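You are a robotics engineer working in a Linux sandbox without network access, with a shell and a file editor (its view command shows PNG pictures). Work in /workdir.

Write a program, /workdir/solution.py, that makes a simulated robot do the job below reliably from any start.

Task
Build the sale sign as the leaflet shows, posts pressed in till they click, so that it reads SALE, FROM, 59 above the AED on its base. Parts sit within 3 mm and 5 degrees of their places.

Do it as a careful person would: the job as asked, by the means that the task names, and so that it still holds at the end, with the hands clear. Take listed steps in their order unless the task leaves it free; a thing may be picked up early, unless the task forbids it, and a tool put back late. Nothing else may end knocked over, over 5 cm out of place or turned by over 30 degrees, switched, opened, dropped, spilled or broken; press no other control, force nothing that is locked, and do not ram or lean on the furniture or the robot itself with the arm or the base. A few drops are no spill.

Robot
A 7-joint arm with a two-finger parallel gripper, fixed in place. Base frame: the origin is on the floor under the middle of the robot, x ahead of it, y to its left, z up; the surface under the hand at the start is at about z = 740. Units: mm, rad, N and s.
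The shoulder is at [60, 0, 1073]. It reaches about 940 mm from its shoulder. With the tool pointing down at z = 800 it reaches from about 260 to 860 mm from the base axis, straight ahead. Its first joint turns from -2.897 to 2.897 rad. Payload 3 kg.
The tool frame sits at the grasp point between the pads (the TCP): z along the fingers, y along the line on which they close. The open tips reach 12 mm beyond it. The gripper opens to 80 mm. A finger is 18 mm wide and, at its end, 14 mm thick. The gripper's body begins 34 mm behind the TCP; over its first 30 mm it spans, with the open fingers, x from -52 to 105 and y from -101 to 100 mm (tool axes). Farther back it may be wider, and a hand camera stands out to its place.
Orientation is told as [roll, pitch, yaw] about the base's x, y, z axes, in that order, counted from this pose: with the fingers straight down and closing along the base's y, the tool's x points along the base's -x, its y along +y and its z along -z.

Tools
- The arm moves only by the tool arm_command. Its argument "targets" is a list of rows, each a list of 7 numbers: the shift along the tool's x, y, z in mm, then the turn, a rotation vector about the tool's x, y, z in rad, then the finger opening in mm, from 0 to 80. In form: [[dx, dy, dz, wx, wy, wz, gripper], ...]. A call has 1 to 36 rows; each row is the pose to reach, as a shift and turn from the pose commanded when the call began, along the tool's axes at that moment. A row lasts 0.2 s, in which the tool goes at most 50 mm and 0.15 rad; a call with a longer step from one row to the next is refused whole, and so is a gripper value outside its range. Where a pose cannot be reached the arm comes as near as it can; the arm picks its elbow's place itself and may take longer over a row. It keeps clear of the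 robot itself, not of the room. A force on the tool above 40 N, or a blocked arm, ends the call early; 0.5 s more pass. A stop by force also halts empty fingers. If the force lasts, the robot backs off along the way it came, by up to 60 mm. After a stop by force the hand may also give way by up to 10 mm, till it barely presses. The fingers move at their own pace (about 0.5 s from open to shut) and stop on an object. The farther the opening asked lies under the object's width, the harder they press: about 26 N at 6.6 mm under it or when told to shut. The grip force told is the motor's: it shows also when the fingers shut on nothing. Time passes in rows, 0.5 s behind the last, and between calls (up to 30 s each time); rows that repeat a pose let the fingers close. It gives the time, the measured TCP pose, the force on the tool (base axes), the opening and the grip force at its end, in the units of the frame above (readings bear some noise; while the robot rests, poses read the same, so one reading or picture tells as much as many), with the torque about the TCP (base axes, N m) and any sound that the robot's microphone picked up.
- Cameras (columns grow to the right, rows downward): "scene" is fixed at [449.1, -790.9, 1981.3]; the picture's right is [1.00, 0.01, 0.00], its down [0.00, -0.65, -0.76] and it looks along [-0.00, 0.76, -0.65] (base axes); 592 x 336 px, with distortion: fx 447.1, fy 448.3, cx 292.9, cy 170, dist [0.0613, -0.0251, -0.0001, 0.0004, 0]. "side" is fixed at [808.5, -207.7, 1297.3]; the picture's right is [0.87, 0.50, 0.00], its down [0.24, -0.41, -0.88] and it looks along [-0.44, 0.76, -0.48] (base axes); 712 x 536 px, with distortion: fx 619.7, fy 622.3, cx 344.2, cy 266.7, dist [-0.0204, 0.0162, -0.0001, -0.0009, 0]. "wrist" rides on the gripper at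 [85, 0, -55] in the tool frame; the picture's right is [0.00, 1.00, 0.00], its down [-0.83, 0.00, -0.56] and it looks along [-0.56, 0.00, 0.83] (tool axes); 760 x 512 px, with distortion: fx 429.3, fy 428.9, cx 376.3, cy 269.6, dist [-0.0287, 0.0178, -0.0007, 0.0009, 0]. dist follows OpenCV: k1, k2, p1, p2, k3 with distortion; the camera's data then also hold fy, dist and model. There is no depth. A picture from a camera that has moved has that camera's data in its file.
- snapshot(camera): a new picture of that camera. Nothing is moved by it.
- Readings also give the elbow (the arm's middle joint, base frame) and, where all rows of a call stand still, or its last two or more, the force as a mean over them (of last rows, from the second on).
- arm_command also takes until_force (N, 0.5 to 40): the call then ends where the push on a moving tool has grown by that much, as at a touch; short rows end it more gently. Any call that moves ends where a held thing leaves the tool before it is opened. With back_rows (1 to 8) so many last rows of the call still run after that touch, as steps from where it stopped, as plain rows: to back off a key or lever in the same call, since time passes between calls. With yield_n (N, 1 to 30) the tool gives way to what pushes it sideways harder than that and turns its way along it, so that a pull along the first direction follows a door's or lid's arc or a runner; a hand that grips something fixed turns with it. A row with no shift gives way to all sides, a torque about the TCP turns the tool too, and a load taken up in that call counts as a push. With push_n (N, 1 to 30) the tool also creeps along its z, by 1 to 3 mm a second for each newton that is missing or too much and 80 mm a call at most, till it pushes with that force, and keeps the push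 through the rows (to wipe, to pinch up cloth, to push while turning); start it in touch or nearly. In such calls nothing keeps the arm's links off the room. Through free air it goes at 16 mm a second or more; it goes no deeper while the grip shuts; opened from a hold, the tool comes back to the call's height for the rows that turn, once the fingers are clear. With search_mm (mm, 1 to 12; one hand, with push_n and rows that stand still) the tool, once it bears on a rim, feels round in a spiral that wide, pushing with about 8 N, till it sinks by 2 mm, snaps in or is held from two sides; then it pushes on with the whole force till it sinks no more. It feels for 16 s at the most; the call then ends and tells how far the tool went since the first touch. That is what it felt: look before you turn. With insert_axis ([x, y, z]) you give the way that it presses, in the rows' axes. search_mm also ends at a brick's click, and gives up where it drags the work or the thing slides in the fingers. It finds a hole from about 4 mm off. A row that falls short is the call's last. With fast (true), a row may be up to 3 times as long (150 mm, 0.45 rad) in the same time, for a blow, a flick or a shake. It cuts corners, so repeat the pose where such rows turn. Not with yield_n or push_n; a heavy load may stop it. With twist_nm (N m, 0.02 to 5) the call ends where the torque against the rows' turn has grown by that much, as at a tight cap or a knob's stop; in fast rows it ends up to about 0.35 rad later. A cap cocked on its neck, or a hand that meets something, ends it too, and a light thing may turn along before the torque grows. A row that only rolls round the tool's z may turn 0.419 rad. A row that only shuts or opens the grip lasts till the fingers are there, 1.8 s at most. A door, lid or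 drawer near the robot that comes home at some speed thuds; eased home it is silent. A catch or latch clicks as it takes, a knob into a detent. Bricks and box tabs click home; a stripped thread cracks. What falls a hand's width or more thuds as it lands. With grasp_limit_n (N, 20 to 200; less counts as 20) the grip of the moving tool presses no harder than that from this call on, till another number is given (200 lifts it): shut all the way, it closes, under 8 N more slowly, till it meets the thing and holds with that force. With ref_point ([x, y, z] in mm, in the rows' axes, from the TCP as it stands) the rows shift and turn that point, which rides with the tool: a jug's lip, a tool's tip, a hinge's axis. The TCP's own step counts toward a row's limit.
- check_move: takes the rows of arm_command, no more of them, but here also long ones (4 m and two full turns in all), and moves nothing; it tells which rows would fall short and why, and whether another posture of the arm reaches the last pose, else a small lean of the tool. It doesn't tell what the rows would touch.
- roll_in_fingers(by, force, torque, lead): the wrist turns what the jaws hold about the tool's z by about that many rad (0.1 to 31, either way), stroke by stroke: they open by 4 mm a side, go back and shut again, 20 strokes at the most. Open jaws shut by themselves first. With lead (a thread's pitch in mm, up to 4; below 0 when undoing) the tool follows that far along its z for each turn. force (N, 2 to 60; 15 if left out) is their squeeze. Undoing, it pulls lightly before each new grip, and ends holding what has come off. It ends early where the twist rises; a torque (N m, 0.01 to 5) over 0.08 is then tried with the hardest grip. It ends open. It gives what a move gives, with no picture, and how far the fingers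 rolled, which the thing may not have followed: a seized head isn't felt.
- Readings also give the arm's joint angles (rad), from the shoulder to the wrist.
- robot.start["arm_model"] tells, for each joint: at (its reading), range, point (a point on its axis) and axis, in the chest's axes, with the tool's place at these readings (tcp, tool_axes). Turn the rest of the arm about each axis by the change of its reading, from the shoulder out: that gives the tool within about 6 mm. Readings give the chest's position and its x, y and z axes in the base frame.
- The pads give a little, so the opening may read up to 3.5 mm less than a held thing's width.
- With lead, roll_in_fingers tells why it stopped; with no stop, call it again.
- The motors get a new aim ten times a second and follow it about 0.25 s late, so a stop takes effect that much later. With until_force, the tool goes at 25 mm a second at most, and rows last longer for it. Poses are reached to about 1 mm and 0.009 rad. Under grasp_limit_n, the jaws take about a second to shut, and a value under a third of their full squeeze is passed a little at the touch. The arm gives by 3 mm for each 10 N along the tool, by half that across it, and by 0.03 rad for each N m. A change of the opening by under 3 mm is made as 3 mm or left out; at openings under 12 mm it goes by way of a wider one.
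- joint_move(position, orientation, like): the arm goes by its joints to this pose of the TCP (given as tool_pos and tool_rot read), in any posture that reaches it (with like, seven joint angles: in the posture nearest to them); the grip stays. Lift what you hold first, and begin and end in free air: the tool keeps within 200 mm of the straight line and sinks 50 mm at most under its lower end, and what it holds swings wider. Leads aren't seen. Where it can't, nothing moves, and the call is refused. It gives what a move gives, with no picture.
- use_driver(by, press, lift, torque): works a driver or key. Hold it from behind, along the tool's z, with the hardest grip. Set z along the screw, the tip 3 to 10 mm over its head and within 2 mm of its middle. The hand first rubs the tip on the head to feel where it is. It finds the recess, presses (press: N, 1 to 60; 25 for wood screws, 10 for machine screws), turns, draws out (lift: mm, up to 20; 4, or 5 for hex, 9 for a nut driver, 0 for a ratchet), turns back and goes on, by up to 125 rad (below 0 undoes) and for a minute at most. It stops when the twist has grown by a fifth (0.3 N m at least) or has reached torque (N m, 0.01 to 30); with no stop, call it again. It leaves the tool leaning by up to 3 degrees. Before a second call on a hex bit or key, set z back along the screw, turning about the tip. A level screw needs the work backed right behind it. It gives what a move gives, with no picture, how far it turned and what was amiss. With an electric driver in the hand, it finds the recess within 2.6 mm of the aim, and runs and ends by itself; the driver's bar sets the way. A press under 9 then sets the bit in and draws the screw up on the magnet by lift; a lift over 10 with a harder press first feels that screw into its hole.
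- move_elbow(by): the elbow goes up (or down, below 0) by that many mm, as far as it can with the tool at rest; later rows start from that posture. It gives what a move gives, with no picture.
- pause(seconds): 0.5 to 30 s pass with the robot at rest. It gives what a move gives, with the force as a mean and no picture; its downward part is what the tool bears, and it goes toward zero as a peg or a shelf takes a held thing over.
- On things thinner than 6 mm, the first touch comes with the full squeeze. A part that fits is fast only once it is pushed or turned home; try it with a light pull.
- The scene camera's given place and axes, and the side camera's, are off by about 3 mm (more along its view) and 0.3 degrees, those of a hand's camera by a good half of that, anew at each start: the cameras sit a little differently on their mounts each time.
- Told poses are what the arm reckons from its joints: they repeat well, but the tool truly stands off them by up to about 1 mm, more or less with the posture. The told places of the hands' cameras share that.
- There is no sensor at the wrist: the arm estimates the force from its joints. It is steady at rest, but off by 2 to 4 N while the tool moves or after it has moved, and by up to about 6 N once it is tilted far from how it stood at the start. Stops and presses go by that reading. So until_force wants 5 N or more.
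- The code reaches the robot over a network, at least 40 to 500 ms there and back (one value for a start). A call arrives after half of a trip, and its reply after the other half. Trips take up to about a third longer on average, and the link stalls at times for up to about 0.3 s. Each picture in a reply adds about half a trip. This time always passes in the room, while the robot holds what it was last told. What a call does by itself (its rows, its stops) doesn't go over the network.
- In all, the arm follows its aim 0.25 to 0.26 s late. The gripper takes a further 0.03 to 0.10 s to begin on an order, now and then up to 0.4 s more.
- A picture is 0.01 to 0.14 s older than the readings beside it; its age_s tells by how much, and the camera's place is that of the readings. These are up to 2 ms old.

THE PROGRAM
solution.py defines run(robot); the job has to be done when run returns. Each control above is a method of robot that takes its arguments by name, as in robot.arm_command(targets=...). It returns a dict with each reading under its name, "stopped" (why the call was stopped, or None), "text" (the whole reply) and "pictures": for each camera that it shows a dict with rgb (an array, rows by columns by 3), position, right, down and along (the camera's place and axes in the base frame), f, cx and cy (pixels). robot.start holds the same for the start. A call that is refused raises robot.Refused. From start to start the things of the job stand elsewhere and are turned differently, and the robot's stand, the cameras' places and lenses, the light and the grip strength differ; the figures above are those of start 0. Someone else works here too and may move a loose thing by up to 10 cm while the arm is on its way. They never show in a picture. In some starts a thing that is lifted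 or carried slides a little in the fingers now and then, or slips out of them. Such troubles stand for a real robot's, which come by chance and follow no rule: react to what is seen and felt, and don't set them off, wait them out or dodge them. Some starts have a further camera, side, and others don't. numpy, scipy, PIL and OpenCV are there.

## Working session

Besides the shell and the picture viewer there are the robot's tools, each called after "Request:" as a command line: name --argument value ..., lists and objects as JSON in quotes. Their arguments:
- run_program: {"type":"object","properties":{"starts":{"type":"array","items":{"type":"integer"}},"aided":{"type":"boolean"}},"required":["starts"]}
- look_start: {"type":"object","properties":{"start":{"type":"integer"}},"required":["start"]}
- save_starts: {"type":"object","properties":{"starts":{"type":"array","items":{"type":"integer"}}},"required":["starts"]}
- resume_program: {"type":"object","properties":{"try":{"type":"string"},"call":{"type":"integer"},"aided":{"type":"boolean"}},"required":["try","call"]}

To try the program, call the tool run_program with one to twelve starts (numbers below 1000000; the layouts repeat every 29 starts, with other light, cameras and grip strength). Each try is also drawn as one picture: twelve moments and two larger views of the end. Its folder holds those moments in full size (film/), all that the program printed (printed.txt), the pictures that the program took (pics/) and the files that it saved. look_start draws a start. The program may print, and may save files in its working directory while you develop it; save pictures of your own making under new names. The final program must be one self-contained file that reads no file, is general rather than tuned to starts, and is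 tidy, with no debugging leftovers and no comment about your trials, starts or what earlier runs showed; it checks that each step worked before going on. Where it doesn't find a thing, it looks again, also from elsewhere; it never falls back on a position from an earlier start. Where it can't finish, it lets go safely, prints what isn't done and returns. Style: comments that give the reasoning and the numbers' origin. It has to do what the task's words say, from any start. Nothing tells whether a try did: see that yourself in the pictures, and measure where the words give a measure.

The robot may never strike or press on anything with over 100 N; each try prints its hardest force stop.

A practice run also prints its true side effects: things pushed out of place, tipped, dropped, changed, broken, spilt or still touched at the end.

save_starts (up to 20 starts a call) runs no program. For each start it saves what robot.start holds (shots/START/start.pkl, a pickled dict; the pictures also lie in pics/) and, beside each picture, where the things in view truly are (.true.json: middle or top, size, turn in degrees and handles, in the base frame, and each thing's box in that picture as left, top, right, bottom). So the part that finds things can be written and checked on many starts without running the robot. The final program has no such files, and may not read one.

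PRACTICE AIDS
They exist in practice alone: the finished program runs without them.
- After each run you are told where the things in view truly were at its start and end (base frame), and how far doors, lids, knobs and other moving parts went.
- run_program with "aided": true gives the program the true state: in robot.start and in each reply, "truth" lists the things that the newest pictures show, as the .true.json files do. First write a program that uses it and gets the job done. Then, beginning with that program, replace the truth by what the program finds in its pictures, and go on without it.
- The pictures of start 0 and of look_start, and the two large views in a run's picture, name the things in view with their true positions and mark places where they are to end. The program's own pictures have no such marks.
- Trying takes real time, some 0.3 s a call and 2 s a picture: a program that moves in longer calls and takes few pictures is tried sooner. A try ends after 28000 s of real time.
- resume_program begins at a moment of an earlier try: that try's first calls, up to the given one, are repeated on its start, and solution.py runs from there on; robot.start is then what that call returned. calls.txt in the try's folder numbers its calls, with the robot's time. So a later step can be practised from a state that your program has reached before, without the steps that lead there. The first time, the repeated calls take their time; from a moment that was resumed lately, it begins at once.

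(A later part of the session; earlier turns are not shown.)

```bash
cd /workdir; sed -n 520,960p solution.py
```

```text
def find_patches(plan, half_x, half_y, allowed, count=3):
    """The poses at which a rectangle is best filled with the plan's colour and ringed by others."""
    radius = int((np.hypot(half_x, half_y) + 24) / MAP_CELL)
    cells = grid(*[np.arange(-radius, radius + 1) * MAP_CELL] * 2, [0])
    best, best_yaw = np.full(plan.shape, -1.0), np.zeros(plan.shape)
    for yaw in np.arange(0, np.pi, np.pi / 60):
        beyond = (abs(carry(at(yaw=-yaw), cells)[:, :2]) - (half_x, half_y)).max(1).reshape(2 * radius + 1, -1)
        inside, ring = beyond < 0, (beyond > 3) & (beyond < 20)
        score = cv2.filter2D(plan, -1, (inside / inside.sum() - ring / ring.sum()) / 2, borderType=cv2.BORDER_CONSTANT)
        best_yaw[score > best] = yaw
        best = np.maximum(best, score)
    x, y = np.meshgrid(MAP_X, MAP_Y, indexing="ij")
    best[~allowed(x, y)] = -1
    found = []
    while len(found) < count and best.max() > 0.4:
        cell = np.unravel_index(best.argmax(), best.shape)
        found.append((float(best[cell]), at(x[cell], y[cell], TABLE, best_yaw[cell])))
        best[np.hypot(x - x[cell], y - y[cell]) < 60] = -1
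    return found


def find_table(views, shoulder, things):
    """The pose of the table top: the rectangle of its size, facing the robot and under these things, whose sides show best."""
    shifts, found = np.arange(-480, 481, 4.0), []
    for bearing in np.arange(-0.9, 1.7, 0.01):
        frame, best = at(*shoulder[:2], TABLE, bearing - np.pi / 2) @ at(y=300 + TABLE_HALF[1]), []
        for across, along in ((0, 1), (1, 0)):
            shift, side, share = grid(shifts, (-1, 1), np.linspace(-0.8, 0.8, 12)).T
            p = np.outer(shift + side * TABLE_HALF[across], frame[:3, across]) + np.outer(share * TABLE_HALF[along], frame[:3, along])
            score = -sum((100.0 * (abs((inv(frame) @ thing.T)[across, 3] - shifts) > TABLE_HALF[across]) for thing in things), 0 * shifts)
            for view in views:
                pixels = view.project(frame[:3, 3] + p).reshape(len(shifts), 2, -1, 2)
                way = unit(np.gradient(pixels, axis=2))
                score += view.edginess(pixels.reshape(len(shifts), -1, 2), way.reshape(len(shifts), -1, 2), 1.5).sum(1)
            best.append((score.max(), shifts[score.argmax()]))
        found.append((best[0][0] + best[1][0], frame @ at(best[0][1], best[1][1])))
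    return max(found, key=lambda f: f[0])[1]


def find_leaflet(views):
    """The leaflet, as an obstacle: its print is matched between views, and a leaning board laid through it."""
    sift = cv2.SIFT_create(1500)
    marks = []
    for view in views:
        keys, traits = sift.detectAndCompute(cv2.cvtColor(view.lens["rgb"], cv2.COLOR_RGB2GRAY), None)
        if len(keys) > 1:
            marks.append((*view.rays([key.pt for key in keys]), traits))
    points = [np.zeros((0, 3))]
    for (eye_a, ways_a, traits_a), (eye_b, ways_b, traits_b) in itertools.combinations(marks, 2):
        pairs = [(m.queryIdx, m.trainIdx) for m, second in cv2.BFMatcher().knnMatch(traits_a, traits_b, 2)
                 if m.distance < 0.85 * second.distance]
        if pairs and norm(eye_a - eye_b) > 60:
            a, b = ways_a[[i for i, _ in pairs]], ways_b[[j for _, j in pairs]]
            normal = np.cross(a, b)
            size = norm(normal, axis=1) + 1e-9
            depth = (np.cross(eye_b - eye_a, b) * normal).sum(1) / size ** 2
            meet = abs(normal @ (eye_b - eye_a)) / size < 4         # the two rays pass within 4 mm
            points.append((eye_a + a * depth[:, None])[meet & (depth > 200)])
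    points = np.vstack(points)
    points = points[(points[:, 2] > TABLE + 15) & (points[:, 2] < TABLE + 275)]
    best = (0, None, None, None)
    for yaw in np.arange(-np.pi, np.pi, 0.02):
        p = carry(at(z=-TABLE, yaw=-yaw), points)
        foot = p[:, 1] - p[:, 2] * np.tan(LEAFLET_LEAN)      # where the board's lower edge would be
        votes = abs(foot[:, None] - foot[::4]) < 8
        if votes.size and votes.sum(0).max() > best[0]:
            on_board = votes[:, votes.sum(0).argmax()]
            best = (on_board.sum(), yaw, np.median(foot[on_board]), p[on_board])
    count, yaw, foot, p = best
    if count < 30 or np.ptp(p[:, 2]) < 120:
        return None
    # Sideways it stands about where it covers most of the matches; its outline then tells where exactly.
    middles = np.linspace(p[:, 0].min(), p[:, 0].max(), 200)
    covered = (abs(p[:, :1] - middles) < LEAFLET.high[0]).sum(0)
    middle = np.median(middles[covered >= 0.97 * covered.max()])
    leaflet = Thing("leaflet", LEAFLET, at(z=TABLE, yaw=yaw) @ twist([middle, foot, 0, -LEAFLET_LEAN, 0, 0]))
    search_edges(views, leaflet, grid(np.arange(-50, 51), [0], [0], [0], [0], [0]), [], blur=2.5)
    return leaflet


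# ----------------------------------------------------------------------------
# Finding a part that has fallen and may lie any way
# ----------------------------------------------------------------------------

STEEP = 0.5         # the sine of the slope from which a long part is said to stand
SHARED = 0.6        # among many edges, some will fit anything: those of known things count for this much less


def known_edges(view, things):
    """A mask of the pixels that lie on the edges or the print of these things, or on the fingers."""
    mask = np.zeros(view.image.shape[:2], np.float32)
    blocks = [carry(inv(CAMERA @ view.mount), grid(*block.T)) for block in finger_boxes(view.opening)]
    blocks += [carry(view.place(t), t.shape.skin) for t in things if t.name == "leaflet" or t.shape in CARDS]
    blocks += [carry(view.place(t), skin(ROOM.boxes[1:], 50)) for t in things if t.shape is ROOM]
    for block in blocks:
        if (block[:, 2] > 20).any():
            cv2.fillConvexPoly(mask, cv2.convexHull(view.pixels(block[block[:, 2] > 20]).round().astype(np.int32)), 1)
    for thing in things:
        _, pixels, way = outline(view, thing, things)
        cv2.polylines(mask, np.stack([pixels - 3 * way, pixels + 3 * way], 1).round().astype(np.int32), False, 1, 4)
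    return mask


def strange_strokes(view, known, things):
    """Straight edges in the picture that no known thing accounts for: their two ends in pixels."""
    image = view.image
    channels = (255 * np.sqrt(image.mean(-1) / 255), 128 + 2 * (image[..., 0] - image[..., 2]))   # light, and hue
    found = [cv2.createLineSegmentDetector().detect(np.clip(c, 0, 255).astype(np.uint8))[0] for c in channels]
    ends = np.vstack([np.zeros((0, 1, 4))] + [f for f in found if f is not None]).reshape(-1, 2, 2)
    ends = ends[norm(ends[:, 1] - ends[:, 0], axis=1) > 18]
    if not len(ends):
        return ends
    points = np.linspace(ends[:, 0], ends[:, 1], 9, axis=1)
    eye, way = view.rays(points[:, 4])
    foot = eye + way * (TABLE - eye[2]) / np.minimum(way[:, 2:], -0.01)
    open_table = view.shows(carry(inv(view.told @ view.mount), foot), [t for t in things if t.name == "leaflet"])
    ends = ends[open_table & (view.read(known, points).mean(1) < 0.7)]
    return ends[np.argsort(-norm(ends[:, 1] - ends[:, 0], axis=1))[:40]]


def in_the_open(points, things):
    """Which points lie over the table, off its rim, and clear of the leaflet, the wall and the carton."""
    room = next(t for t in things if t.shape is ROOM)
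    return ((abs(carry(inv(room.T), points)[:, :2]) < TABLE_HALF - 10).all(1)
            & (distance(points, [t for t in things if t.name in ("leaflet", "room")]) > 6))


def strange_lines(views, known, things):
    """Those edges in space, the clearest first: both ends slide along their rays till the other views agree."""
    heights = np.r_[np.arange(0, 60, 2.0), np.arange(60, 270, 4.0)]
    heights = TABLE + grid(heights, heights)
    lines = []
    for view, own in zip(views, known):
        for stroke in strange_strokes(view, own, things):
            eye, way = view.rays(stroke)
            ends = eye + way * ((heights - eye[2]) / np.minimum(way[:, 2], -0.01))[..., None]
            length = norm(ends[:, 1] - ends[:, 0], axis=1)
            fits = (length < LONG + 15) & in_the_open(ends.mean(1), things)
            if not fits.any():
                continue
            ends, length, agree = ends[fits], length[fits], []
            for other, mask in zip(views, known):
                if other is not view:
                    pixels = other.project(np.linspace(ends[:, 0], ends[:, 1], 8, axis=1).reshape(-1, 3)).reshape(-1, 8, 2)
                    shown = other.edginess(pixels, unit(pixels[:, -1:] - pixels[:, :1]), 0.8)
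                    agree.append((shown * (1 - SHARED * other.read(mask, pixels))).mean(1))
            score = np.sort(agree, axis=0)[-3:].mean(0) - 0.0003 * (ends[..., 2].mean(1) - TABLE)
            best = score.argmax()
            lines.append((score[best] * np.sqrt(length[best]), ends[best]))
    return [ends for _, ends in sorted(lines, key=lambda line: -line[0])]


def poses_along(line, shape):
    """All poses in which one of the shape's long edges runs along this line, and it stays above the table."""
    way, length, poses = unit(line[1] - line[0]), norm(line[1] - line[0]), []
    level = unit(np.cross(UP + (0.01, 0, 0), way))
    frame = pose(line.mean(0), np.array([way, level, np.cross(way, level)]).T)
    for k in np.nonzero(shape.size > max(length - 12, 30))[0]:
        axes = np.roll(np.eye(3), -k, axis=0)
        half, spare = axes @ shape.size / 2, max(shape.size[k] - length, 0) / 2 + 3
        stick = half[1:].min() > 2         # a stick comes to rest on a face, unless it stands; a card may lean any way
        rolls = np.arange(0, 2 * np.pi, np.pi / 2 / ((6 if abs(way[2]) > STEEP else 1) if stick else int(half[1:].max() / 2)))
        moves = frame @ twist(grid(np.arange(-spare, spare, 2.5), [0], [0], rolls, [0], [0]))
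        for side in (1, -1) if stick else (1,):
            poses.append(moves @ at(0, half[1], side * half[2]) @ pose(axes=axes) @ at(*-shape.middle))
    poses = np.concatenate(poses or [np.zeros((0, 4, 4))])
    return poses[carry(poses, grid(*shape.hull[0].T))[..., 2].min(1) > TABLE - 6]


def rough_match(views, known, shape, poses):
    """How well the shape's main body shows at each pose, with no regard to what may stand before it."""
    body = Shape(shape.hull[:1], step=shape.size.max() / 10)
    weight, scores = np.sqrt(votes(body.along)), []
    for view, mask in zip(views, known):
        T = inv(view.told @ view.mount) @ poses
        points = carry(T, body.edge)
        pixels = view.pixels(points)
        way = unit(view.pixels(carry(T, body.edge + body.along)) - pixels)
        one, other = ((points * (carry(T, face) - T[:, None, :3, 3])).sum(-1) < 0 for face in body.faces)
        shown = view.edginess(pixels, way, 1.2) * (1 - SHARED * view.read(mask, pixels))
        scores.append((shown * (one | other)) @ weight / ((one | other) @ weight + 1e-9))
    return np.sort(scores, axis=0)[-3:].mean(0)


def half_turns(shape):
    """The four poses that leave the shape's main body where it is."""
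    turns = twist(np.c_[np.zeros((4, 3)), np.pi * np.eye(4)[:, 1:]])
    return at(*shape.middle) @ turns @ at(*-shape.middle)


def hone(views, part, things):
    """From a rough pose to a close one: across as a whole, then each end by itself, then lengthwise."""
    shape = part.shape
    k = shape.size.argmax()
    axes, half = np.roll(np.eye(3), -k, axis=0), shape.size[k] / 2
    middle = at(*shape.middle) @ inv(pose(axes=axes))      # a frame with its x along the part
    stands = shape not in CARDS and abs(part.T[2, k]) > STEEP
    for reach, blur in ((14, 1.2), (5, 0.8)):
        steps = np.linspace(-reach, reach, 21)
        spins = np.linspace(-0.4, 0.4, 11) if stands else [0]
        swings = grid([0], [0], [0], [0], steps / half / 2, steps / half / 2)
        for changes, end in ((grid([0], steps, steps, spins, [0], [0]), 0), (swings, half), (swings, -half),
                             (grid(np.arange(-2 * reach, 2 * reach + 0.1, 0.5), [0], [0], [0], [0], [0]), 0)):
            pivot = middle @ at(end)
            search_edges(views, part, pivot @ twist(changes) @ inv(pivot), things, blur=blur)
    turn = np.roll((0.05 if stands or shape in CARDS else 0.02, 0.02, 0.02), k)
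    fit_edges(views, [part], (2, 2, 2, *turn), things, (3, 2, 2))


def sunk(poses, shape, things):
    """How deep the shape would be in other things, at each pose."""
    return -distance(carry(np.array(poses), shape.skin[::len(shape.skin) // 100 + 1]), things + [TABLE_TOP], 30, exact=True).min(1)


def borne_out(view, known, part, things):
    """The share of the part's edges that the view shows where they should be."""
    index, pixels, way = outline(view, part, things)
    if not len(index):
        return 0.0
    found, normal, weight = nearest_edges(view, pixels, way, 2)
    met = np.minimum(weight * 4, 1) * (abs(((found - pixels) * normal).sum(1)) < 1) * (1 - SHARED * view.read(known, pixels[None])[0])
    return met @ votes(part.shape.along[index]) * min(len(index) / len(part.shape.edge) / 0.4, 1)


def print_matches(views, card, things, known=None):
    """The print_match at each of the card's half turns."""
    start, matches = card.T, []
    for card.T in start @ half_turns(card.shape):
        matches.append(print_match(views, card, things, known))
    card.T = start
    return matches


def find_fallen(views, part, others, guesses=()):
    """Sets the part to the pose that the views bear out best, and gives the share of its edges met there."""
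    shape, rough, starts = part.shape, [], []
    rim = Thing("rim", RIM, next(t.T for t in others if t.shape is ROOM))
    known = [known_edges(view, others + [rim]) for view in views]
    choices = [poses_along(line, shape) for line in strange_lines(views, known, others)[:36]]
    rack = next(t.T for t in others if t.shape is RACK)
    if shape in CARDS:      # it may stand in any slot of the rack, upright or on end
        choices += [rack @ [in_slot(shape, x, y, 0, turn) for x in range(-120, 121, 2)] for y in SLOTS for turn in (0, np.pi / 2)]
    for poses in choices:
        if len(poses):
            score = rough_match(views, known, shape, poses)
            best = np.argsort(-score)[:150]
            score = score[best] - 0.03 * np.maximum(sunk(poses[best], shape, others) - 3, 0)
            rough.append((score.max(), poses[best[score.argmax()]]))
    for T in [*guesses, *(T for _, T in sorted(rough, key=lambda r: -r[0]))]:
        if sunk([T], shape, others)[0] > -20 and all(norm(carry(T, shape.middle) - carry(S, shape.middle)) > 8 for S in starts):
            starts.append(T)
    # A rough match does not tell a post's ends apart, nor the sides of a post or of the bar.
    turns, found = [np.eye(4)], [(0.0, None)]
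    if shape in POSTS:
        turns = [at(yaw=yaw) @ turn for yaw in (0, np.pi / 2) for turn in half_turns(shape)[:2]]
    elif shape is BAR:
        turns.append(at(*shape.middle) @ twist([0, 0, 0, np.pi / 2, 0, 0]) @ at(*-shape.middle))
    for T, turn in itertools.product(starts[:7], turns):
        part.local = T @ turn
        hone(views, part, others + [part])
        share = np.mean(sorted(borne_out(view, mask, part, others + [part]) for view, mask in zip(views, known))[-2:])
        printed = max(print_matches(views, part, others)) if shape in CARDS else 0
        if any(max(print_matches(views, part, others, t.print)) > max(printed, 0.5) for t in others if t.shape is shape is NUMBER):
            continue        # that is one of the other numbers
        depth = sunk([part.T], shape, others)[0]        # it has to rest on something, neither in it nor above it
        share += 0.12 * (shape in CARDS and slotted(shape, inv(rack) @ part.T))       # there the rails hide its lower edge
        found.append((share + max(printed - 0.4, 0) - 0.05 * max(depth - 2, -8 - depth, 0), part.T))
    share, part.local = max(found, key=lambda f: f[0])
    return share


# ----------------------------------------------------------------------------
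# What is where
# ----------------------------------------------------------------------------

ON_TABLE = (5, 5, 0, 0, 0, 0.05)        # spreads for a thing that stands flat
SINKING = 28.0                          # how far a part may sink between the pads and still be held
PROBE = 9.0                             # how deep a card or the bar is first tried in its place: well past the chamfers


def on_table_top(x, y):
    """Farther in is the robot's own stand; farther out, nothing could be fetched."""
    return (np.hypot(x, y) > 300) & (np.hypot(x, y) < 1080)


class Scene:
    """The things of the job, as last seen."""

    def __init__(self):
        self.base = Thing("base", BASE, None)
        self.holder = Thing("post holder", HOLDER, None)
        self.rack = Thing("card rack", RACK, None)
        self.bar = Thing("top bar", BAR, None)
        self.posts = [Thing(name, shape, at(x, 0, HOLDER_TOP), self.holder) for name, shape, x in (
            ("first long post", LONG_POST, 0), ("short post", SHORT_POST, -HOLDER_X), ("second long post", LONG_POST, HOLDER_X))]
        self.numbers = [Thing("number card", NUMBER, at(x, SLOTS[2], RACK_FLOOR), self.rack) for x in (-85, 0, 85)]
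        self.strips = [Thing(name, shape, at(10, y, RACK_FLOOR), self.rack)
                       for name, shape, y in (("FROM", FROM, SLOTS[0]), ("SALE", SALE, SLOTS[1]))]
        self.parts = self.posts + self.numbers + self.strips
        self.leaflet = None
        self.room = Thing("room", ROOM, None)

    def things(self, but=()):
        """All that has been found."""
        every = [self.base, self.holder, self.rack, self.bar, self.leaflet, self.room] + self.parts
        return [t for t in every if t and t not in but and (t.on or t).local is not None]

    def fixtures(self):
        """Those that stand on the table by themselves."""
        return [t for t in (self.base, self.holder, self.rack, self.bar) if t.local is not None and not (t.on or t.held)]

    def contents(self, thing):
        return [t for t in self.things() if t.on is thing]

    @contextlib.contextmanager
    def supposing(self):
        """Things may be moved about in thought; afterwards all are back."""
        kept = [(thing, thing.on, thing.local, thing.held) for thing in self.things()]
        try:
            yield
        finally:
            for thing, *state in kept:
                thing.on, thing.local, thing.held = state

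    def refine(self, views, thing, reach, step):
        """Fits a thing that stands on the table; gives the share of its edges that were met."""
        things, turn_step = self.things(), step / thing.shape.high[0]
        changes = flat_changes(reach, step, (reach // step + 1) // 2 * turn_step, turn_step)
        search_edges(views, thing, changes, things, cost=0.002 * norm(changes[:, :2], axis=1), blur=0.6 + 0.3 * step)
        # What is pressed into the base shows its place too; in holder and rack the parts have play.
        group = [thing] + [t for t in self.posts if t.on is thing is self.base]
        share, count = fit_edges(views, group, ON_TABLE, things)
        return share if count > 30 else 0.0

    def review(self, views, but):
        """What falls may knock other things a little aside."""
        for thing in self.fixtures():
            before = thing.T
            if thing is not but and self.refine(views, thing, 12, 2) < 0.45:
                thing.T = before
        for card in self.contents(self.rack):
            before = card.T
            if card is not but and self.refine_part(views, card) < 0.6:
                card.T = before

    def refine_part(self, views, part):
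        """Fits a part that is about to be taken; gives the share of its edges that were met."""
        things = self.things()
        if part.on is self.holder:
            spread = (0.5, 0.5, 0.5, 0.01, 0.01, 0.02)
        elif part.on is self.rack:      # a card may lean, and stand anywhere along its slot
            lean = np.arange(-0.15, 0.151, 0.5 / part.shape.high[2])
            search_edges(views, part, grid([0], (-1, -0.5, 0, 0.5, 1), [0], lean, [0], [0]), things)
            fit_edges(views, [part], (0, 0.7, 0, 0.02, 0, 0.01), things)
            along = grid(np.arange(-6, 6.1, 0.25), [0], [0], [0], [0], [0])
            search_edges(views, part, along, things, cost=0.01 * abs(along[:, 0]))
            spread = (1, 0.7, 0.3, 0.02, 0, 0.01)
        else:       # one picture does not tell heights well, so only where it lies on the table is fitted
            frame = part.lying()[0]
            changes = flat_changes(3, 0.5, 0.02, 0.005)
            search_edges(views, part, frame @ twist(changes) @ inv(frame), things, cost=0.01 * norm(changes, axis=1))
            upright = abs(frame[:3, 2]).round()
            spread = np.r_[1 - upright, 0.01 * upright]
        return fit_edges(views, [part], spread, things, (4, 3, 2))[0]

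    def refine_held(self, view, part, undo, probed):
        """Fits the part in the hand. Between the pads it can only have sunk or swung, so that is searched for:
        downward from how it was taken (undo leads back there); or, if it was just probed into its place, upward.

        Only a post is also fitted across the pads: the camera sees a card edge on, and the bar is too dark.
        """
        start, things = part.T, self.things()
        spread, doubt, bands = (0.7, 0, 0.5, 0, 0.006, 0), 0.1, 1       # doubt: by how much a slip has to fit better to be believed
        if part.shape in POSTS:
            # Its long edges look the same however far it sinks, so little speaks for a slip. Its top comes
            # into view as it sinks, so the depths are searched band by band, each with the edges that show there.
            spread, doubt, bands = (0.7, 0.7, 0.5, 0.012, 0.006, 0.01), 0.04, 8
            fit_edges([view], [part], spread, things, (6, 4, 3, 2))
            part.T = twist(untwist(part.T @ inv(start)) * (0, 1, 0, 1, 0, 1)) @ start
        square, lever, down = part.T, norm(part.corners(), axis=1).max(), unit(-view.hand[2, :3] * (1, 0, 1))
        sinks, swings = grid([0] if probed else np.arange(-0.4, SINKING, 0.4), np.arange(-0.3, 0.3, 0.5 / lever)).T
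        changes = twist(np.c_[np.outer(sinks, down), np.outer(swings, (0, 1, 0))])
        falls = (carry(changes, part.corners()) - part.corners()) @ down
        likely = falls.min(1) > -PROBE - 1 if probed else falls.mean(1) > sinks - 1
        share, _ = fit_edges([view], [part], spread, things, (4, 3, 2, 2))
        found = [(share, share, part.T)]
        for band in np.array_split(np.nonzero(likely)[0], bands):
            sunk_by = at(*down * sinks[band].mean() * (bands > 1))
            part.T = square if probed else sunk_by @ undo @ square
            search_edges([view], part, changes[band] @ inv(sunk_by), things, cost=0.003 * np.hypot(sinks, swings * lever)[band])
            share, _ = fit_edges([view], [part], spread, things, (3, 2, 2))
            found.append((share - doubt, share, part.T))
        _, share, part.T = max(found, key=lambda f: f[0])
        return share

    def seated(self, view, part):
        """Whether a part is seen at its place in the sign; a card by its print, if that faces the camera.

        A slanted view tells heights to about 3 mm, but a part that is caught on its way down is off by much more.
        """
        things, place = self.things(), part.T
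        with self.supposing():
            if part.shape in CARDS and carry(inv(place), view.told[:3, 3])[1] < -100:
                matches = []
                for height in range(-4, 17, 2):
                    part.T = raised(place, height)
                    matches.append((print_match([view], part, things), height))
                return max(matches)[0] > 0.6 and max(matches)[1] < 5
            middle = at(*part.shape.middle)
            changes = grid([0], [0], np.arange(-2, 14.1, 0.5), [0], np.arange(-7, 7.1, 0.5) / part.shape.size.max(), [0])
            search_edges([view], part, middle @ twist(changes) @ inv(middle), things,
                         cost=0.01 * (abs(changes[:, 2]) + 100 * abs(changes[:, 4])))
            share, _ = fit_edges([view], [part], (0.7, 0.2, 1, 0.003, 0.005, 0.003), things)
            return share > 0.3 and part.off(place) < 5.5

    def lay_flat(self, views, part):
        """A part that seems to lie flat on the table does so exactly."""
        if part.off(part.flat()) < 3.5:
            part.T = part.flat()
            self.refine_part(views, part)

    def orient(self, views, card):
        """Tells the card's front and top from its print. Where none shows, the side that was seen is its back."""
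        poses, matches = card.T @ half_turns(card.shape), print_matches(views, card, self.things())
        card.read = max(matches) > 0.5
        if card.read:
            card.T = poses[np.argmax(matches)]
        else:
            eye = np.mean([view.told[:3, 3] for view in views], 0)
            card.T = max(poses, key=lambda T: np.sign(carry(inv(T), eye)[1]) + T[2, 2] / 2)

    def seat(self, part):
        """Notes if a loose part stands upright in the holder or the rack."""
        carrier = self.holder if part.shape in POSTS else self.rack
        T = part.T
        local = inv(carrier.T) @ T
        if part.shape in POSTS:
            inside = min(norm(local[:3, 3] - (x, 0, HOLDER_TOP)) for x in (-HOLDER_X, 0, HOLDER_X)) < 4
        else:
            inside = slotted(part.shape, local)
        if inside and local[2, 2] > 0.98 and part is not self.bar:
```

```bash
cd /workdir; sed -n 960,1400p solution.py
```

```text
        if inside and local[2, 2] > 0.98 and part is not self.bar:
            part.on, part.local = carrier, local

    def locate(self, views, thing, allowed=on_table_top):
        """Looks for a thing by its colour and size, then by its edges. Tells whether it is found."""
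        before, contents = thing.local, [t for t in self.parts if t.on is thing]
        plan = colour_map(views, "black" if thing in (self.base, self.bar) else "wood", 11, self.things(but=[thing] + contents))
        best = (0.0, before)
        for score, T in find_patches(plan, *thing.shape.high[:2], allowed):
            if before is not None:      # it may have been moved, but will not have been turned round
                turns = [np.pi * (abs(yaw_of(inv(before) @ T)) > np.pi / 2)]
            else:
                turns = (0, np.pi) if contents else (0,)
            ways = []
            for turn in turns:
                thing.T = T @ at(yaw=turn)
                share = self.refine(views, thing, 16, 2)
                with self.supposing():
                    standing = [fit_edges(views, [t], (2, 2, 0, 0, 0, 0), self.things())[0] for t in contents[:5]]
                ways.append((share + np.mean(standing or [0]), share, thing.T))
            _, share, T = max(ways, key=lambda way: way[0])
            best = max(best, (score * share, T), key=lambda b: b[0])
        thing.local = best[1] if best[0] > 0.3 else before
        return best[0] > 0.3

    def face_base(self, views):
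        """Turns the base's frame so that the red label with the AED is on its -y side. Tells whether that was seen."""
        label = grid(np.linspace(-70, 40, 23), [-20.2], [19, 23, 27])
        seen = []
        for _ in range(2):
            seen.append(colour_share(views, self.base, label, "red", self.things()))
            self.base.T = self.base.T @ at(yaw=np.pi)
        if seen[1][0] > seen[0][0]:
            self.base.T = self.base.T @ at(yaw=np.pi)
        return max(seen)[0] > 0.3 and min(seen)[0] < 0.15

    def read_numbers(self, views):
        """Names the cards by the two upper side strokes: 5 has the left one, 3 the right one, 9 both."""
        names = {(True, False): "5", (False, True): "3", (True, True): "9"}
        for card in self.numbers:
            fit_edges(views, [card], (3, 0.5, 0, 0.02, 0, 0), self.things())
            strokes = []
            for side in (-1, 1):
                rows = [colour_share(views, card, grid(side * np.linspace(6, 26, 21), [-1.6], [z]), "red", self.things())
                        for z in (60, 63, 66)]
                strokes.append(min(1 - red if count else 0 for red, count in rows))
            card.name = names.get(tuple(bool(stroke > 0.15) for stroke in strokes), "unread card")
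        for card in self.strips:
            self.refine_part(views, card)
        for card in self.numbers + self.strips:
            card.print = print_of(views, card, self.things())
        return {"5", "9"} <= {card.name for card in self.numbers} and all(np.isfinite(c.print).mean() > 0.3 for c in self.strips)


# ----------------------------------------------------------------------------
# Where the arm can go
# ----------------------------------------------------------------------------

# The hand in the tool frame, from its description and from pictures of it.
HAND = skin([box(21, 103, (-34, -66)), box(29, 103, (-66, -105)), box(38, 95, (-105, -150)),   # body
             box((-53, -28), 35, (-40, -80)),                           # the box on its back
             box((72, 110), 15, (-46, -84)), box((28, 85), 8, (-66, -100))], 8)     # camera and stalk
TABLE_TOP = Thing("table", Shape([box(1, 1, 1)]), at(z=TABLE))
TABLE_TOP.shape.hull = TABLE_TOP.shape.boxes = np.array([box(2000, 2000, (-300, 0))])


def distance(points, things, most=120.0, exact=False):
    """From each point to the nearest of the things, up to a limit; below 0 inside one. Unless exact, slots count as filled."""
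    flat = points.reshape(-1, 3)
    nearest = np.full(len(flat), float(most))
    for thing in things:
        p = carry(inv(thing.T), flat)
        hull = thing.shape.boxes if exact else thing.shape.hull
        near = np.nonzero(((p > hull[:, 0].min(0) - nearest.max()) & (p < hull[:, 1].max(0) + nearest.max())).all(1))[0]
        for low, high in hull:
            beyond = np.maximum(low - p[near], p[near] - high)
            nearest[near] = np.minimum(nearest[near], norm(np.maximum(beyond, 0), axis=1) + np.minimum(beyond.max(1), 0))
    return nearest.reshape(points.shape[:-1])


def room(poses, points, things):
    """For each pose, the least distance of points that ride with it from the things."""
    return distance(carry(np.array(poses), points), things, 30).min(1)


def hand_room(poses, opening, things):
    """Room left once the hand is given 4 mm and the fingers, which have to come close, 1 mm."""
    things = things + [TABLE_TOP]
    return np.minimum(room(poses, HAND, things) - 4, room(poses, skin(finger_boxes(opening), 6), things) - 1)


def line(A, B, step=20.0):
    """Poses from A to B, both included."""
    change = untwist(inv(A) @ B)
    count = int(max(norm(change[:3]), norm(change[3:]) * 150) / step) + 2
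    return [A @ twist(change * share) for share in np.linspace(0, 1, count)]


class Kinematics:
    """The arm as robot.start["arm_model"] describes it, for many postures at once."""

    def __init__(self, start):
        model = start["arm_model"]
        chest = pose(start["chest position"], np.array(start["chest axes"]).T)
        self.zero = np.array(model["at"])
        self.low, self.high = np.array(model["range"]).T + [[0.05], [-0.05]]
        self.low[3] = 0.72          # the elbow is straight at 0.47; stopping here costs 6 mm of reach
        self.low[5] = 0.25          # at 0 the fifth and seventh axes are parallel, and the wrist loses a freedom
        self.point = carry(chest, model["point"])
        self.axis = np.array(model["axis"]) @ chest[:3, :3].T
        self.axis /= norm(self.axis, axis=1, keepdims=True)
        self.cross = np.cross(np.eye(3)[None], self.axis[:, None])
        self.tool = chest @ pose(model["tcp"], np.array(model["tool_axes"]).T)
        self.shoulder = self.point[1]
        self.refused = []           # postures to which the robot found no way
        # A table of the wrist's three joints, and how each entry turns the tool.
        self.bends = grid(*np.linspace(self.low, self.high, 16).T[4:])
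        self.bent = self.forward(np.c_[np.tile(self.zero[:4], (len(self.bends), 1)), self.bends])[:, :3, :3].reshape(-1, 9)
        # Balls (link, middle, radius) round elbow, forearm and wrist. The forearm bulges to one side.
        elbow, wrist, tcp = self.point[3], self.point[4], self.tool[:3, 3]
        hinge, forearm, side, back = self.axis[3], self.axis[4], self.axis[5], -self.tool[:3, 2]
        head = tcp + back * ((wrist - tcp) @ back)
        balls = ([(3, elbow + hinge * s, 62) for s in (-55, 0, 55)]
                 + [(4, wrist - forearm * s, 60) for s in (220, 270, 320)]
                 + [(4, wrist - forearm * s + side * out, r) for s, out, r in ((180, 45, 50), (140, 70, 40), (100, 80, 38), (55, 85, 42))]
                 + [(4, wrist + side * s, 52) for s in (-20, 15, 50, 85)]
                 + [(5, (wrist + head) / 2, 52)] + [(5, head + back * s, 50) for s in (-25, 10, 45)]
                 + [(6, tcp + back * s, 48) for s in (125, 150)])
        self.ball_link, self.ball_middle, self.ball_radius = (np.array(column) for column in zip(*balls))

    def links(self, q):
        """How each link has moved since the start: (postures, 7, 4, 4)."""
        turn = (np.atleast_2d(q) - self.zero)[..., None, None]
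        R = np.eye(3) + np.sin(turn) * self.cross + (1 - np.cos(turn)) * (self.cross @ self.cross)
        T = np.zeros(R.shape[:2] + (4, 4))
        T[..., :3, :3], T[..., 3, 3] = R, 1
        T[..., :3, 3] = self.point - (R @ self.point[..., None])[..., 0]
        for j in range(1, 7):
            T[:, j] = T[:, j - 1] @ T[:, j]
        return T

    def forward(self, q):
        return self.links(q)[:, 6] @ self.tool

    def balls(self, q):
        L = self.links(q)[:, self.ball_link]
        return (L[..., :3, :3] @ self.ball_middle[..., None])[..., 0] + L[..., :3, 3]

    def room(self, q, things):
        """Room left once the arm is given 10 mm."""
        return (distance(self.balls(q), things + [TABLE_TOP]) - self.ball_radius).min(1) - 10

    def solve(self, goal, seeds):
        """The least change of each seed that reaches the goal, and which of them do."""
        q = np.clip(np.atleast_2d(seeds), self.low, self.high)
        for _ in range(25):
            L = self.links(q)
            T = L[:, 6] @ self.tool
            turn = Rotation.from_matrix(goal[:3, :3] @ T[:, :3, :3].transpose(0, 2, 1)).as_rotvec()
            miss = np.c_[(goal[:3, 3] - T[:, :3, 3]) / 300, turn]       # 300 mm weigh as 1 rad
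            good = norm(miss, axis=1) < 1e-3
            if good.all():
                break
            axis = (L[..., :3, :3] @ self.axis[..., None])[..., 0]
            point = (L[..., :3, :3] @ self.point[..., None])[..., 0] + L[..., :3, 3]
            J = np.concatenate([np.cross(axis, T[:, None, :3, 3] - point) / 300, axis], 2)
            for _ in range(2):      # the second time without the joints that push on their limits
                step = (J @ np.linalg.solve(J.transpose(0, 2, 1) @ J + 3e-4 * np.eye(6), miss[..., None]))[..., 0]
                J = J * ~(((q <= self.low) & (step < 0)) | ((q >= self.high) & (step > 0)))[..., None]
            q = np.clip(q + step * np.minimum(1, 0.4 / (abs(step).max(1, keepdims=True) + 1e-9)), self.low, self.high)
        return q, good

    def within_reach(self, T):
        """A quick test: shoulder to wrist is 713 mm at most, and the wrist lies 207 behind and 88 beside the TCP."""
        p = carry(inv(T), self.shoulder)
        return np.hypot(np.hypot(p[0], p[1]) - 88, p[2] + 207) < 713

    def seeds(self, T):
        """Postures with the elbow above, swung more or less to either side, and the wrist bent to suit."""
        x, y, z = carry(T, [0, 0, -207]) - self.shoulder
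        stretch = np.clip(np.hypot(x, y) / 800, 0.4, 1)
        q = np.array([[np.arctan2(y, x) - swing * 0.6, 2 * stretch - 1.1 - (z + 50) / 600, swing, 3.9 - 2.9 * stretch, 0, 0, 0]
                      for swing in (0, -0.4, 0.4, -0.8, 0.8, -1.3, 1.3)])
        wanted = self.links(q)[:, 3, :3, :3].transpose(0, 2, 1) @ T[:3, :3]
        q[:, 4:] = self.bends[(wanted.reshape(-1, 9) @ self.bent.T).argmax(1)]
        return q

    def follow(self, poses, things, seeds=None):
        """The best postures along these poses, with their cost; None if out of reach or in collision."""
        if not all(self.within_reach(T) for T in poses):
            return None
        q = self.seeds(poses[0]) if seeds is None else np.atleast_2d(seeds)
        path = np.zeros((len(q), 0, 7))
        for T in poses:
            q, good = self.solve(T, q)
            q, path = q[good], np.concatenate([path, q[:, None]], 1)[good]
            if not len(q):
                return None
        free = self.room(path.reshape(-1, 7), things).reshape(len(q), -1).min(1)
        slack = np.minimum(path - self.low, self.high - path).min((1, 2))
        barred = (free < 0) | np.any([abs(path[:, 0] - other)[:, :6].max(1) < 0.15 for other in self.refused], 0)
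        cost = (abs(q[:, 2]) + 0.06 * np.maximum(30 - free, 0) + 6 * np.maximum(0.2 - slack, 0)
                + 3 * np.maximum(0.6 - path[..., 5].min(1), 0) + 1e3 * barred)
        return (cost.min(), path[cost.argmin()]) if cost.min() < 1e3 else None

    def route(self, q_from, q_to, opening, things, load):
        """A free way between two postures: straight up, over by the joints, straight down.

        Gives the postures of the joint moves; the first lies above q_from and the last above q_to.
        `load` are the points, in the tool frame, of what the hand holds.
        """
        def spare(q):
            poses = self.forward(q)
            free = np.minimum(hand_room(poses, opening, things), self.room(q, things))
            return free if load is None else np.minimum(free, room(poses, load, things + [TABLE_TOP]) - 4)

        def rungs(q):
            """Postures above this one. Far out the arm gets higher if it draws in, and a leaning hand may have to back out."""
            T, ladders = self.forward(q)[0], []
            inward = unit((self.shoulder - T[:3, 3]) * (1, 1, 0))
            for way in (UP, UP + 0.12 * inward, UP + 0.3 * inward, unit(UP - T[:3, 2]), unit(UP + inward), -T[:3, 2]):
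                found = [q]
                for height in range(25, 330, 25):
                    above, good = self.solve(at(*height * way) @ T, found[-1])
                    if not good[0]:
                        break
                    found.append(above[0])
                free = spare(np.array(found))
                blocked = np.cumsum(free < min(free[0], 3) - 2) > 0
                ladders.append([q for q, f, b in zip(found, free, blocked) if f > 10 and not b])
                if len(ladders[-1]) > (6 if len(ladders) < 3 else 2):
                    break
            return max(ladders, key=len)

        def free_between(a, b, margin=10):
            q = np.linspace(a, b, int(abs(b - a) @ (40, 40, 25, 25, 15, 15, 8)) + 2)
            return all(spare(q[k::4]).min() > margin for k in (2, 0, 1, 3) if k < len(q))

        ups, downs = rungs(np.array(q_from)), rungs(np.array(q_to))
        pairs = sorted(itertools.product(*({*range(0, len(rung), 2), len(rung) - 1} - {-1} for rung in (ups, downs))), key=sum)
        for margin, (i, j) in itertools.product((24, 10), pairs):
            if spare(np.array([ups[i], downs[j]])).min() > margin and free_between(ups[i], downs[j], margin):
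                return [ups[i], downs[j]]
        # Far out the arm cannot go high, so draw in towards the robot on the way.
        for up, down in zip(ups[-1:] + ups[:1], downs[-1:] + downs[:1]) if ups and downs else ():
            for lean, bend in ((-0.1, 1.5), (-0.3, 1.7), (-0.6, 2.0), (0.1, 1.9)):
                a, b = ([q[0] + 0.7 * q[2], lean, 0, bend, 0, np.pi - bend + lean, q[6]] for q in (up, down))
                for way in ([up, (np.array(a) + b) / 2, down], [up, a, down], [up, b, down], [up, a, b, down]):
                    way = np.array(way)
                    if all(free_between(p, q) for p, q in zip(way, way[1:])):
                        return list(way)
        return None


# ----------------------------------------------------------------------------
# How each part may be taken and put in
# ----------------------------------------------------------------------------

@dataclasses.dataclass(eq=False)
class Step:
    """One part and where it is to go."""
    part: Thing
    carrier: Thing      # what it goes into or onto
    places: list        # the poses on the carrier that would do
    grips: list         # (cost, tool pose in the part's frame), the cheapest first
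    entry: float = 0.0  # how far above its place the part begins to go in
    slide: float = 0.0  # how much of that way it may slide by itself
    gap: float = 20.0   # how much wider than the part the fingers open, to come and to go

    def span(self, grip):
        return abs(grip[:3, 1]).round() @ self.part.shape.size

    def opening(self, grip):
        return min(self.span(grip) + self.gap, 80.0)


@dataclasses.dataclass
class Stroke:
    """A straight way down: where it begins and ends, and the posture at its beginning."""
    cost: float
    top: np.ndarray
    end: np.ndarray
    posture: np.ndarray


@dataclasses.dataclass
class Transfer:
    """One way to do a step."""
    cost: float
    step: Step
    grip: np.ndarray
    descent: Stroke
    place: np.ndarray
    dead_end: int = 0       # the number of its stage, if the part will not get on from there


TILTS = (0, -0.15, 0.15, -0.3, 0.3)     # in the plane of the pads: gains reach or room


def by_cost(grips):
    return sorted(grips, key=lambda grip: grip[0])


def grips_at(height, offsets):
    """Grips from above, either way round. An offset is towards the camera, which then sees that end."""
    return by_cost((abs(tilt) * 8 + cost, at(yaw=flip) @ hand_pose(-offset, 0, height, pitch=tilt))
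                   for offset, cost in offsets for tilt in TILTS for flip in (0, np.pi))


def any_grips(part, rough=False):
    """Grips from above on a part that lies any way. With the hand leaning by 45 degrees one way at
    the taking and the other way at the putting, a part gets a quarter turn. In a rough grip the pads
    are not square to a part that leans; that is good enough to lift it and lay it down elsewhere."""
    grips = []
    for rank in (0, 1):
        frame, half = part.lying(rank)
        up = (part.T @ frame)[2, :3]
        if up[2] < 0.5 or half[1] > 36:
            continue
        lean, flat = -np.arctan2(up[1], up[2]), half[2] < 3
        places = np.linspace(11 - half[0], half[0] - 11, 3 + 2 * int(half[0] / 35))
        for roll in np.linspace(0, np.clip(lean, -0.45, 0.45), 1 + rough * min(int(abs(lean) / 0.06), 3)):
            # The fingers' lowest corner goes this far below the part's top: nearly to the table, or less
            # where something is in the way, or beyond a card that has room under it. A pad is 21 mm long.
            step = half[1] * abs(np.sin(roll))
            depths = (12, 6, 1.8) if flat else (min(2 * half[2] - 3, 27), min(2 * half[2] - 7, 19))
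            depths = [depth + step for depth in depths if not flat or depth + 2 * step < 21]
            for x, tilt, flip, (i, depth) in itertools.product(
                    places, (0, -0.4, 0.4, -0.8, 0.8) + (-1.15, 1.15) * int(half[2] > 30), (0, np.pi), enumerate(depths)):
                height = half[2] - depth + 12 * np.cos(tilt) + 9 * abs(np.sin(tilt))
                cost = rank + 0.3 * i + abs(tilt) * (1.5 if flat else 0.3) + abs(x) / 300 + 2 * abs(roll)
                grips.append((cost, frame @ twist([0, 0, 0, roll, 0, 0]) @ hand_pose(x, 0, height, flip, tilt)))
    return by_cost(grips)


def table_step(part, grips):
    # Where the fingers would meet the table first, the part may fall the last 20 mm.
    return Step(part, TABLE_TOP, [], grips, entry=20, slide=20, gap=13)


def post_step(post, base, sockets):
    # 13 mm below the top, the pads lie fully on the post and the pin stays 8 mm off the hand's body.
    return Step(post, base, [at(x, 0, BASE_TOP, yaw) for x in sockets for yaw in (0, np.pi)],
                grips_at(post.shape.size[2] - 13, [(0, 0)]), entry=TENON)


def card_step(card, base, x, z):
    # The hand cannot follow a card all the way down between the posts. It is let go
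    # once both its edges run at least 16 mm deep in their grooves.
    number = card.shape is NUMBER
    offsets = [(0, 0), (4, 0.05), (-4, 0.05), (15, 0.5)] if number else [(15, 0), (0, 0.1), (36, 0.2), (57, 0.6), (-57, 2.5)]
    return Step(card, base, [at(x, 0, BASE_TOP + z)], grips_at(card.shape.size[2] - 7, offsets),
                entry=LONG - z, slide=(SHORT if number else LONG - z) - 16)


def bar_step(bar, base):
    # The tips stay 3 mm above the table.
    return Step(bar, base, [at(0, 0, BASE_TOP + LONG, yaw) for yaw in (0, np.pi)],
                grips_at(15, [(28, 0), (50, 0.6), (-30, 2.5), (70, 3)]), entry=PIN)


class Planner:
    def __init__(self, kinematics, scene):
        self.kinematics, self.scene = kinematics, scene
        self.spurned = []       # poses that the tool did not get to

    def open_to(self, T):
        return self.kinematics.within_reach(T) and all(norm(untwist(inv(S) @ T) * (1, 1, 1, 30, 30, 30)) > 6 for S in self.spurned)

    def stroke(self, top, end, opening, things, least=0):
        if not (self.open_to(top) and self.open_to(end)) or hand_room([end], opening, things)[0] < least:
            return None
        poses = line(top, end, 25)
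        free = hand_room(poses, opening, things).min()
        found = free >= least and self.kinematics.follow(poses, things)
        return Stroke(found[0] + 0.1 * max(5 - free, 0), top, end, found[1][0]) if found else None

    def descent(self, thing, grip, opening, short=0):
        """Down to a grip (or so far short of it), from where the tips are 15 mm above all that stands beside it."""
        end = raised(thing.T @ grip, short)
        if end[2, 2] > 0.1:
            return None
        neighbours = self.scene.contents(thing.on or thing) + [thing]
        height = max(carry(t.T, t.shape.skin)[:, 2].max() for t in neighbours) + 27
        return self.stroke(raised(end, max(height - end[2, 3], 40)), end, opening, self.scene.things())

    def insertion(self, step, place, grip, lenient=False):
        """From 15 mm above the entry down to where the part is let go. Once it is in the hand, and
        sits a little otherwise than planned, the margins may be used up in part."""
        home, things = step.carrier.T @ place @ grip, self.scene.things(but=[step.part])
        top, opening = raised(home, step.entry + 15), step.opening(grip)
        if home[2, 2] > 0.1 or not self.kinematics.within_reach(top):
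            return None
        slides = np.arange(0, step.slide + 1, 4.0)[::-1]
        free = np.minimum.accumulate(hand_room([raised(home, s) for s in slides], opening, things))
        if free[0] < -2.5 * lenient:
            return None
        slide = slides[free >= min(free[0], 2)].min()
        stroke = self.stroke(top, raised(home, slide), opening, things, -2.5 * lenient)
        if stroke:
            stroke.cost += slide / 60
        return stroke

    def transfer(self, step, thorough=True):
        """The best way to do a step (unless thorough, the first), or None."""
        best = None
        for cost, grip in step.grips:
            if best and (cost > best.cost - 0.3 or not thorough):
                break
            descent = self.descent(step.part, grip, step.opening(grip))
            for place in step.places if descent else ():
                insertion = self.insertion(step, place, grip)
                if insertion and (not best or cost + descent.cost + insertion.cost < best.cost):
                    best = Transfer(cost + descent.cost + insertion.cost, step, grip, descent, place)
                    if not thorough:
                        break
        return best

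    def vacant(self, step):
        """The step without the sockets that are taken."""
        taken = [t.local[:3, 3] for t in self.scene.contents(step.carrier) if t is not step.part]
        return dataclasses.replace(step, places=[p for p in step.places if all(norm(p[:3, 3] - spot) > 10 for spot in taken)])

    # ---- bringing a fallen part back into play

    def rack_places(self, card, turns):
        """Where the card could stand in the rack, turned so in its own plane; its middle 15 mm inside the rack's ends."""
        others = self.scene.things(but=[card, self.scene.rack])
        places = [in_slot(card.shape, *spot) for spot in grid(np.linspace(-108, 108, 11), SLOTS, (0, np.pi), turns)]
        return [place for place, free in zip(places, room(self.scene.rack.T @ places, card.shape.skin, others)) if free > 4]

    def openness(self, spots, part):
        """How good these spots are for the part to lie at: far from other things, and at middle reach, where the arm is nimblest."""
        far = norm(spots[..., :2] - self.kinematics.shoulder[:2], axis=-1)
        return distance(spots, self.scene.things(but=[part]), 170) - 0.5 * np.maximum(abs(far - 550) - 90, 0)

    def table_places(self, part):
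        """The roomiest spots to lay the part down, with the side up that is up now."""
        frame, half = part.lying()
        lie = at(z=-carry(inv(frame), part.shape.skin)[:, 2].min()) @ inv(frame)
        if part is self.scene.bar and half[2] > half[1]:
```

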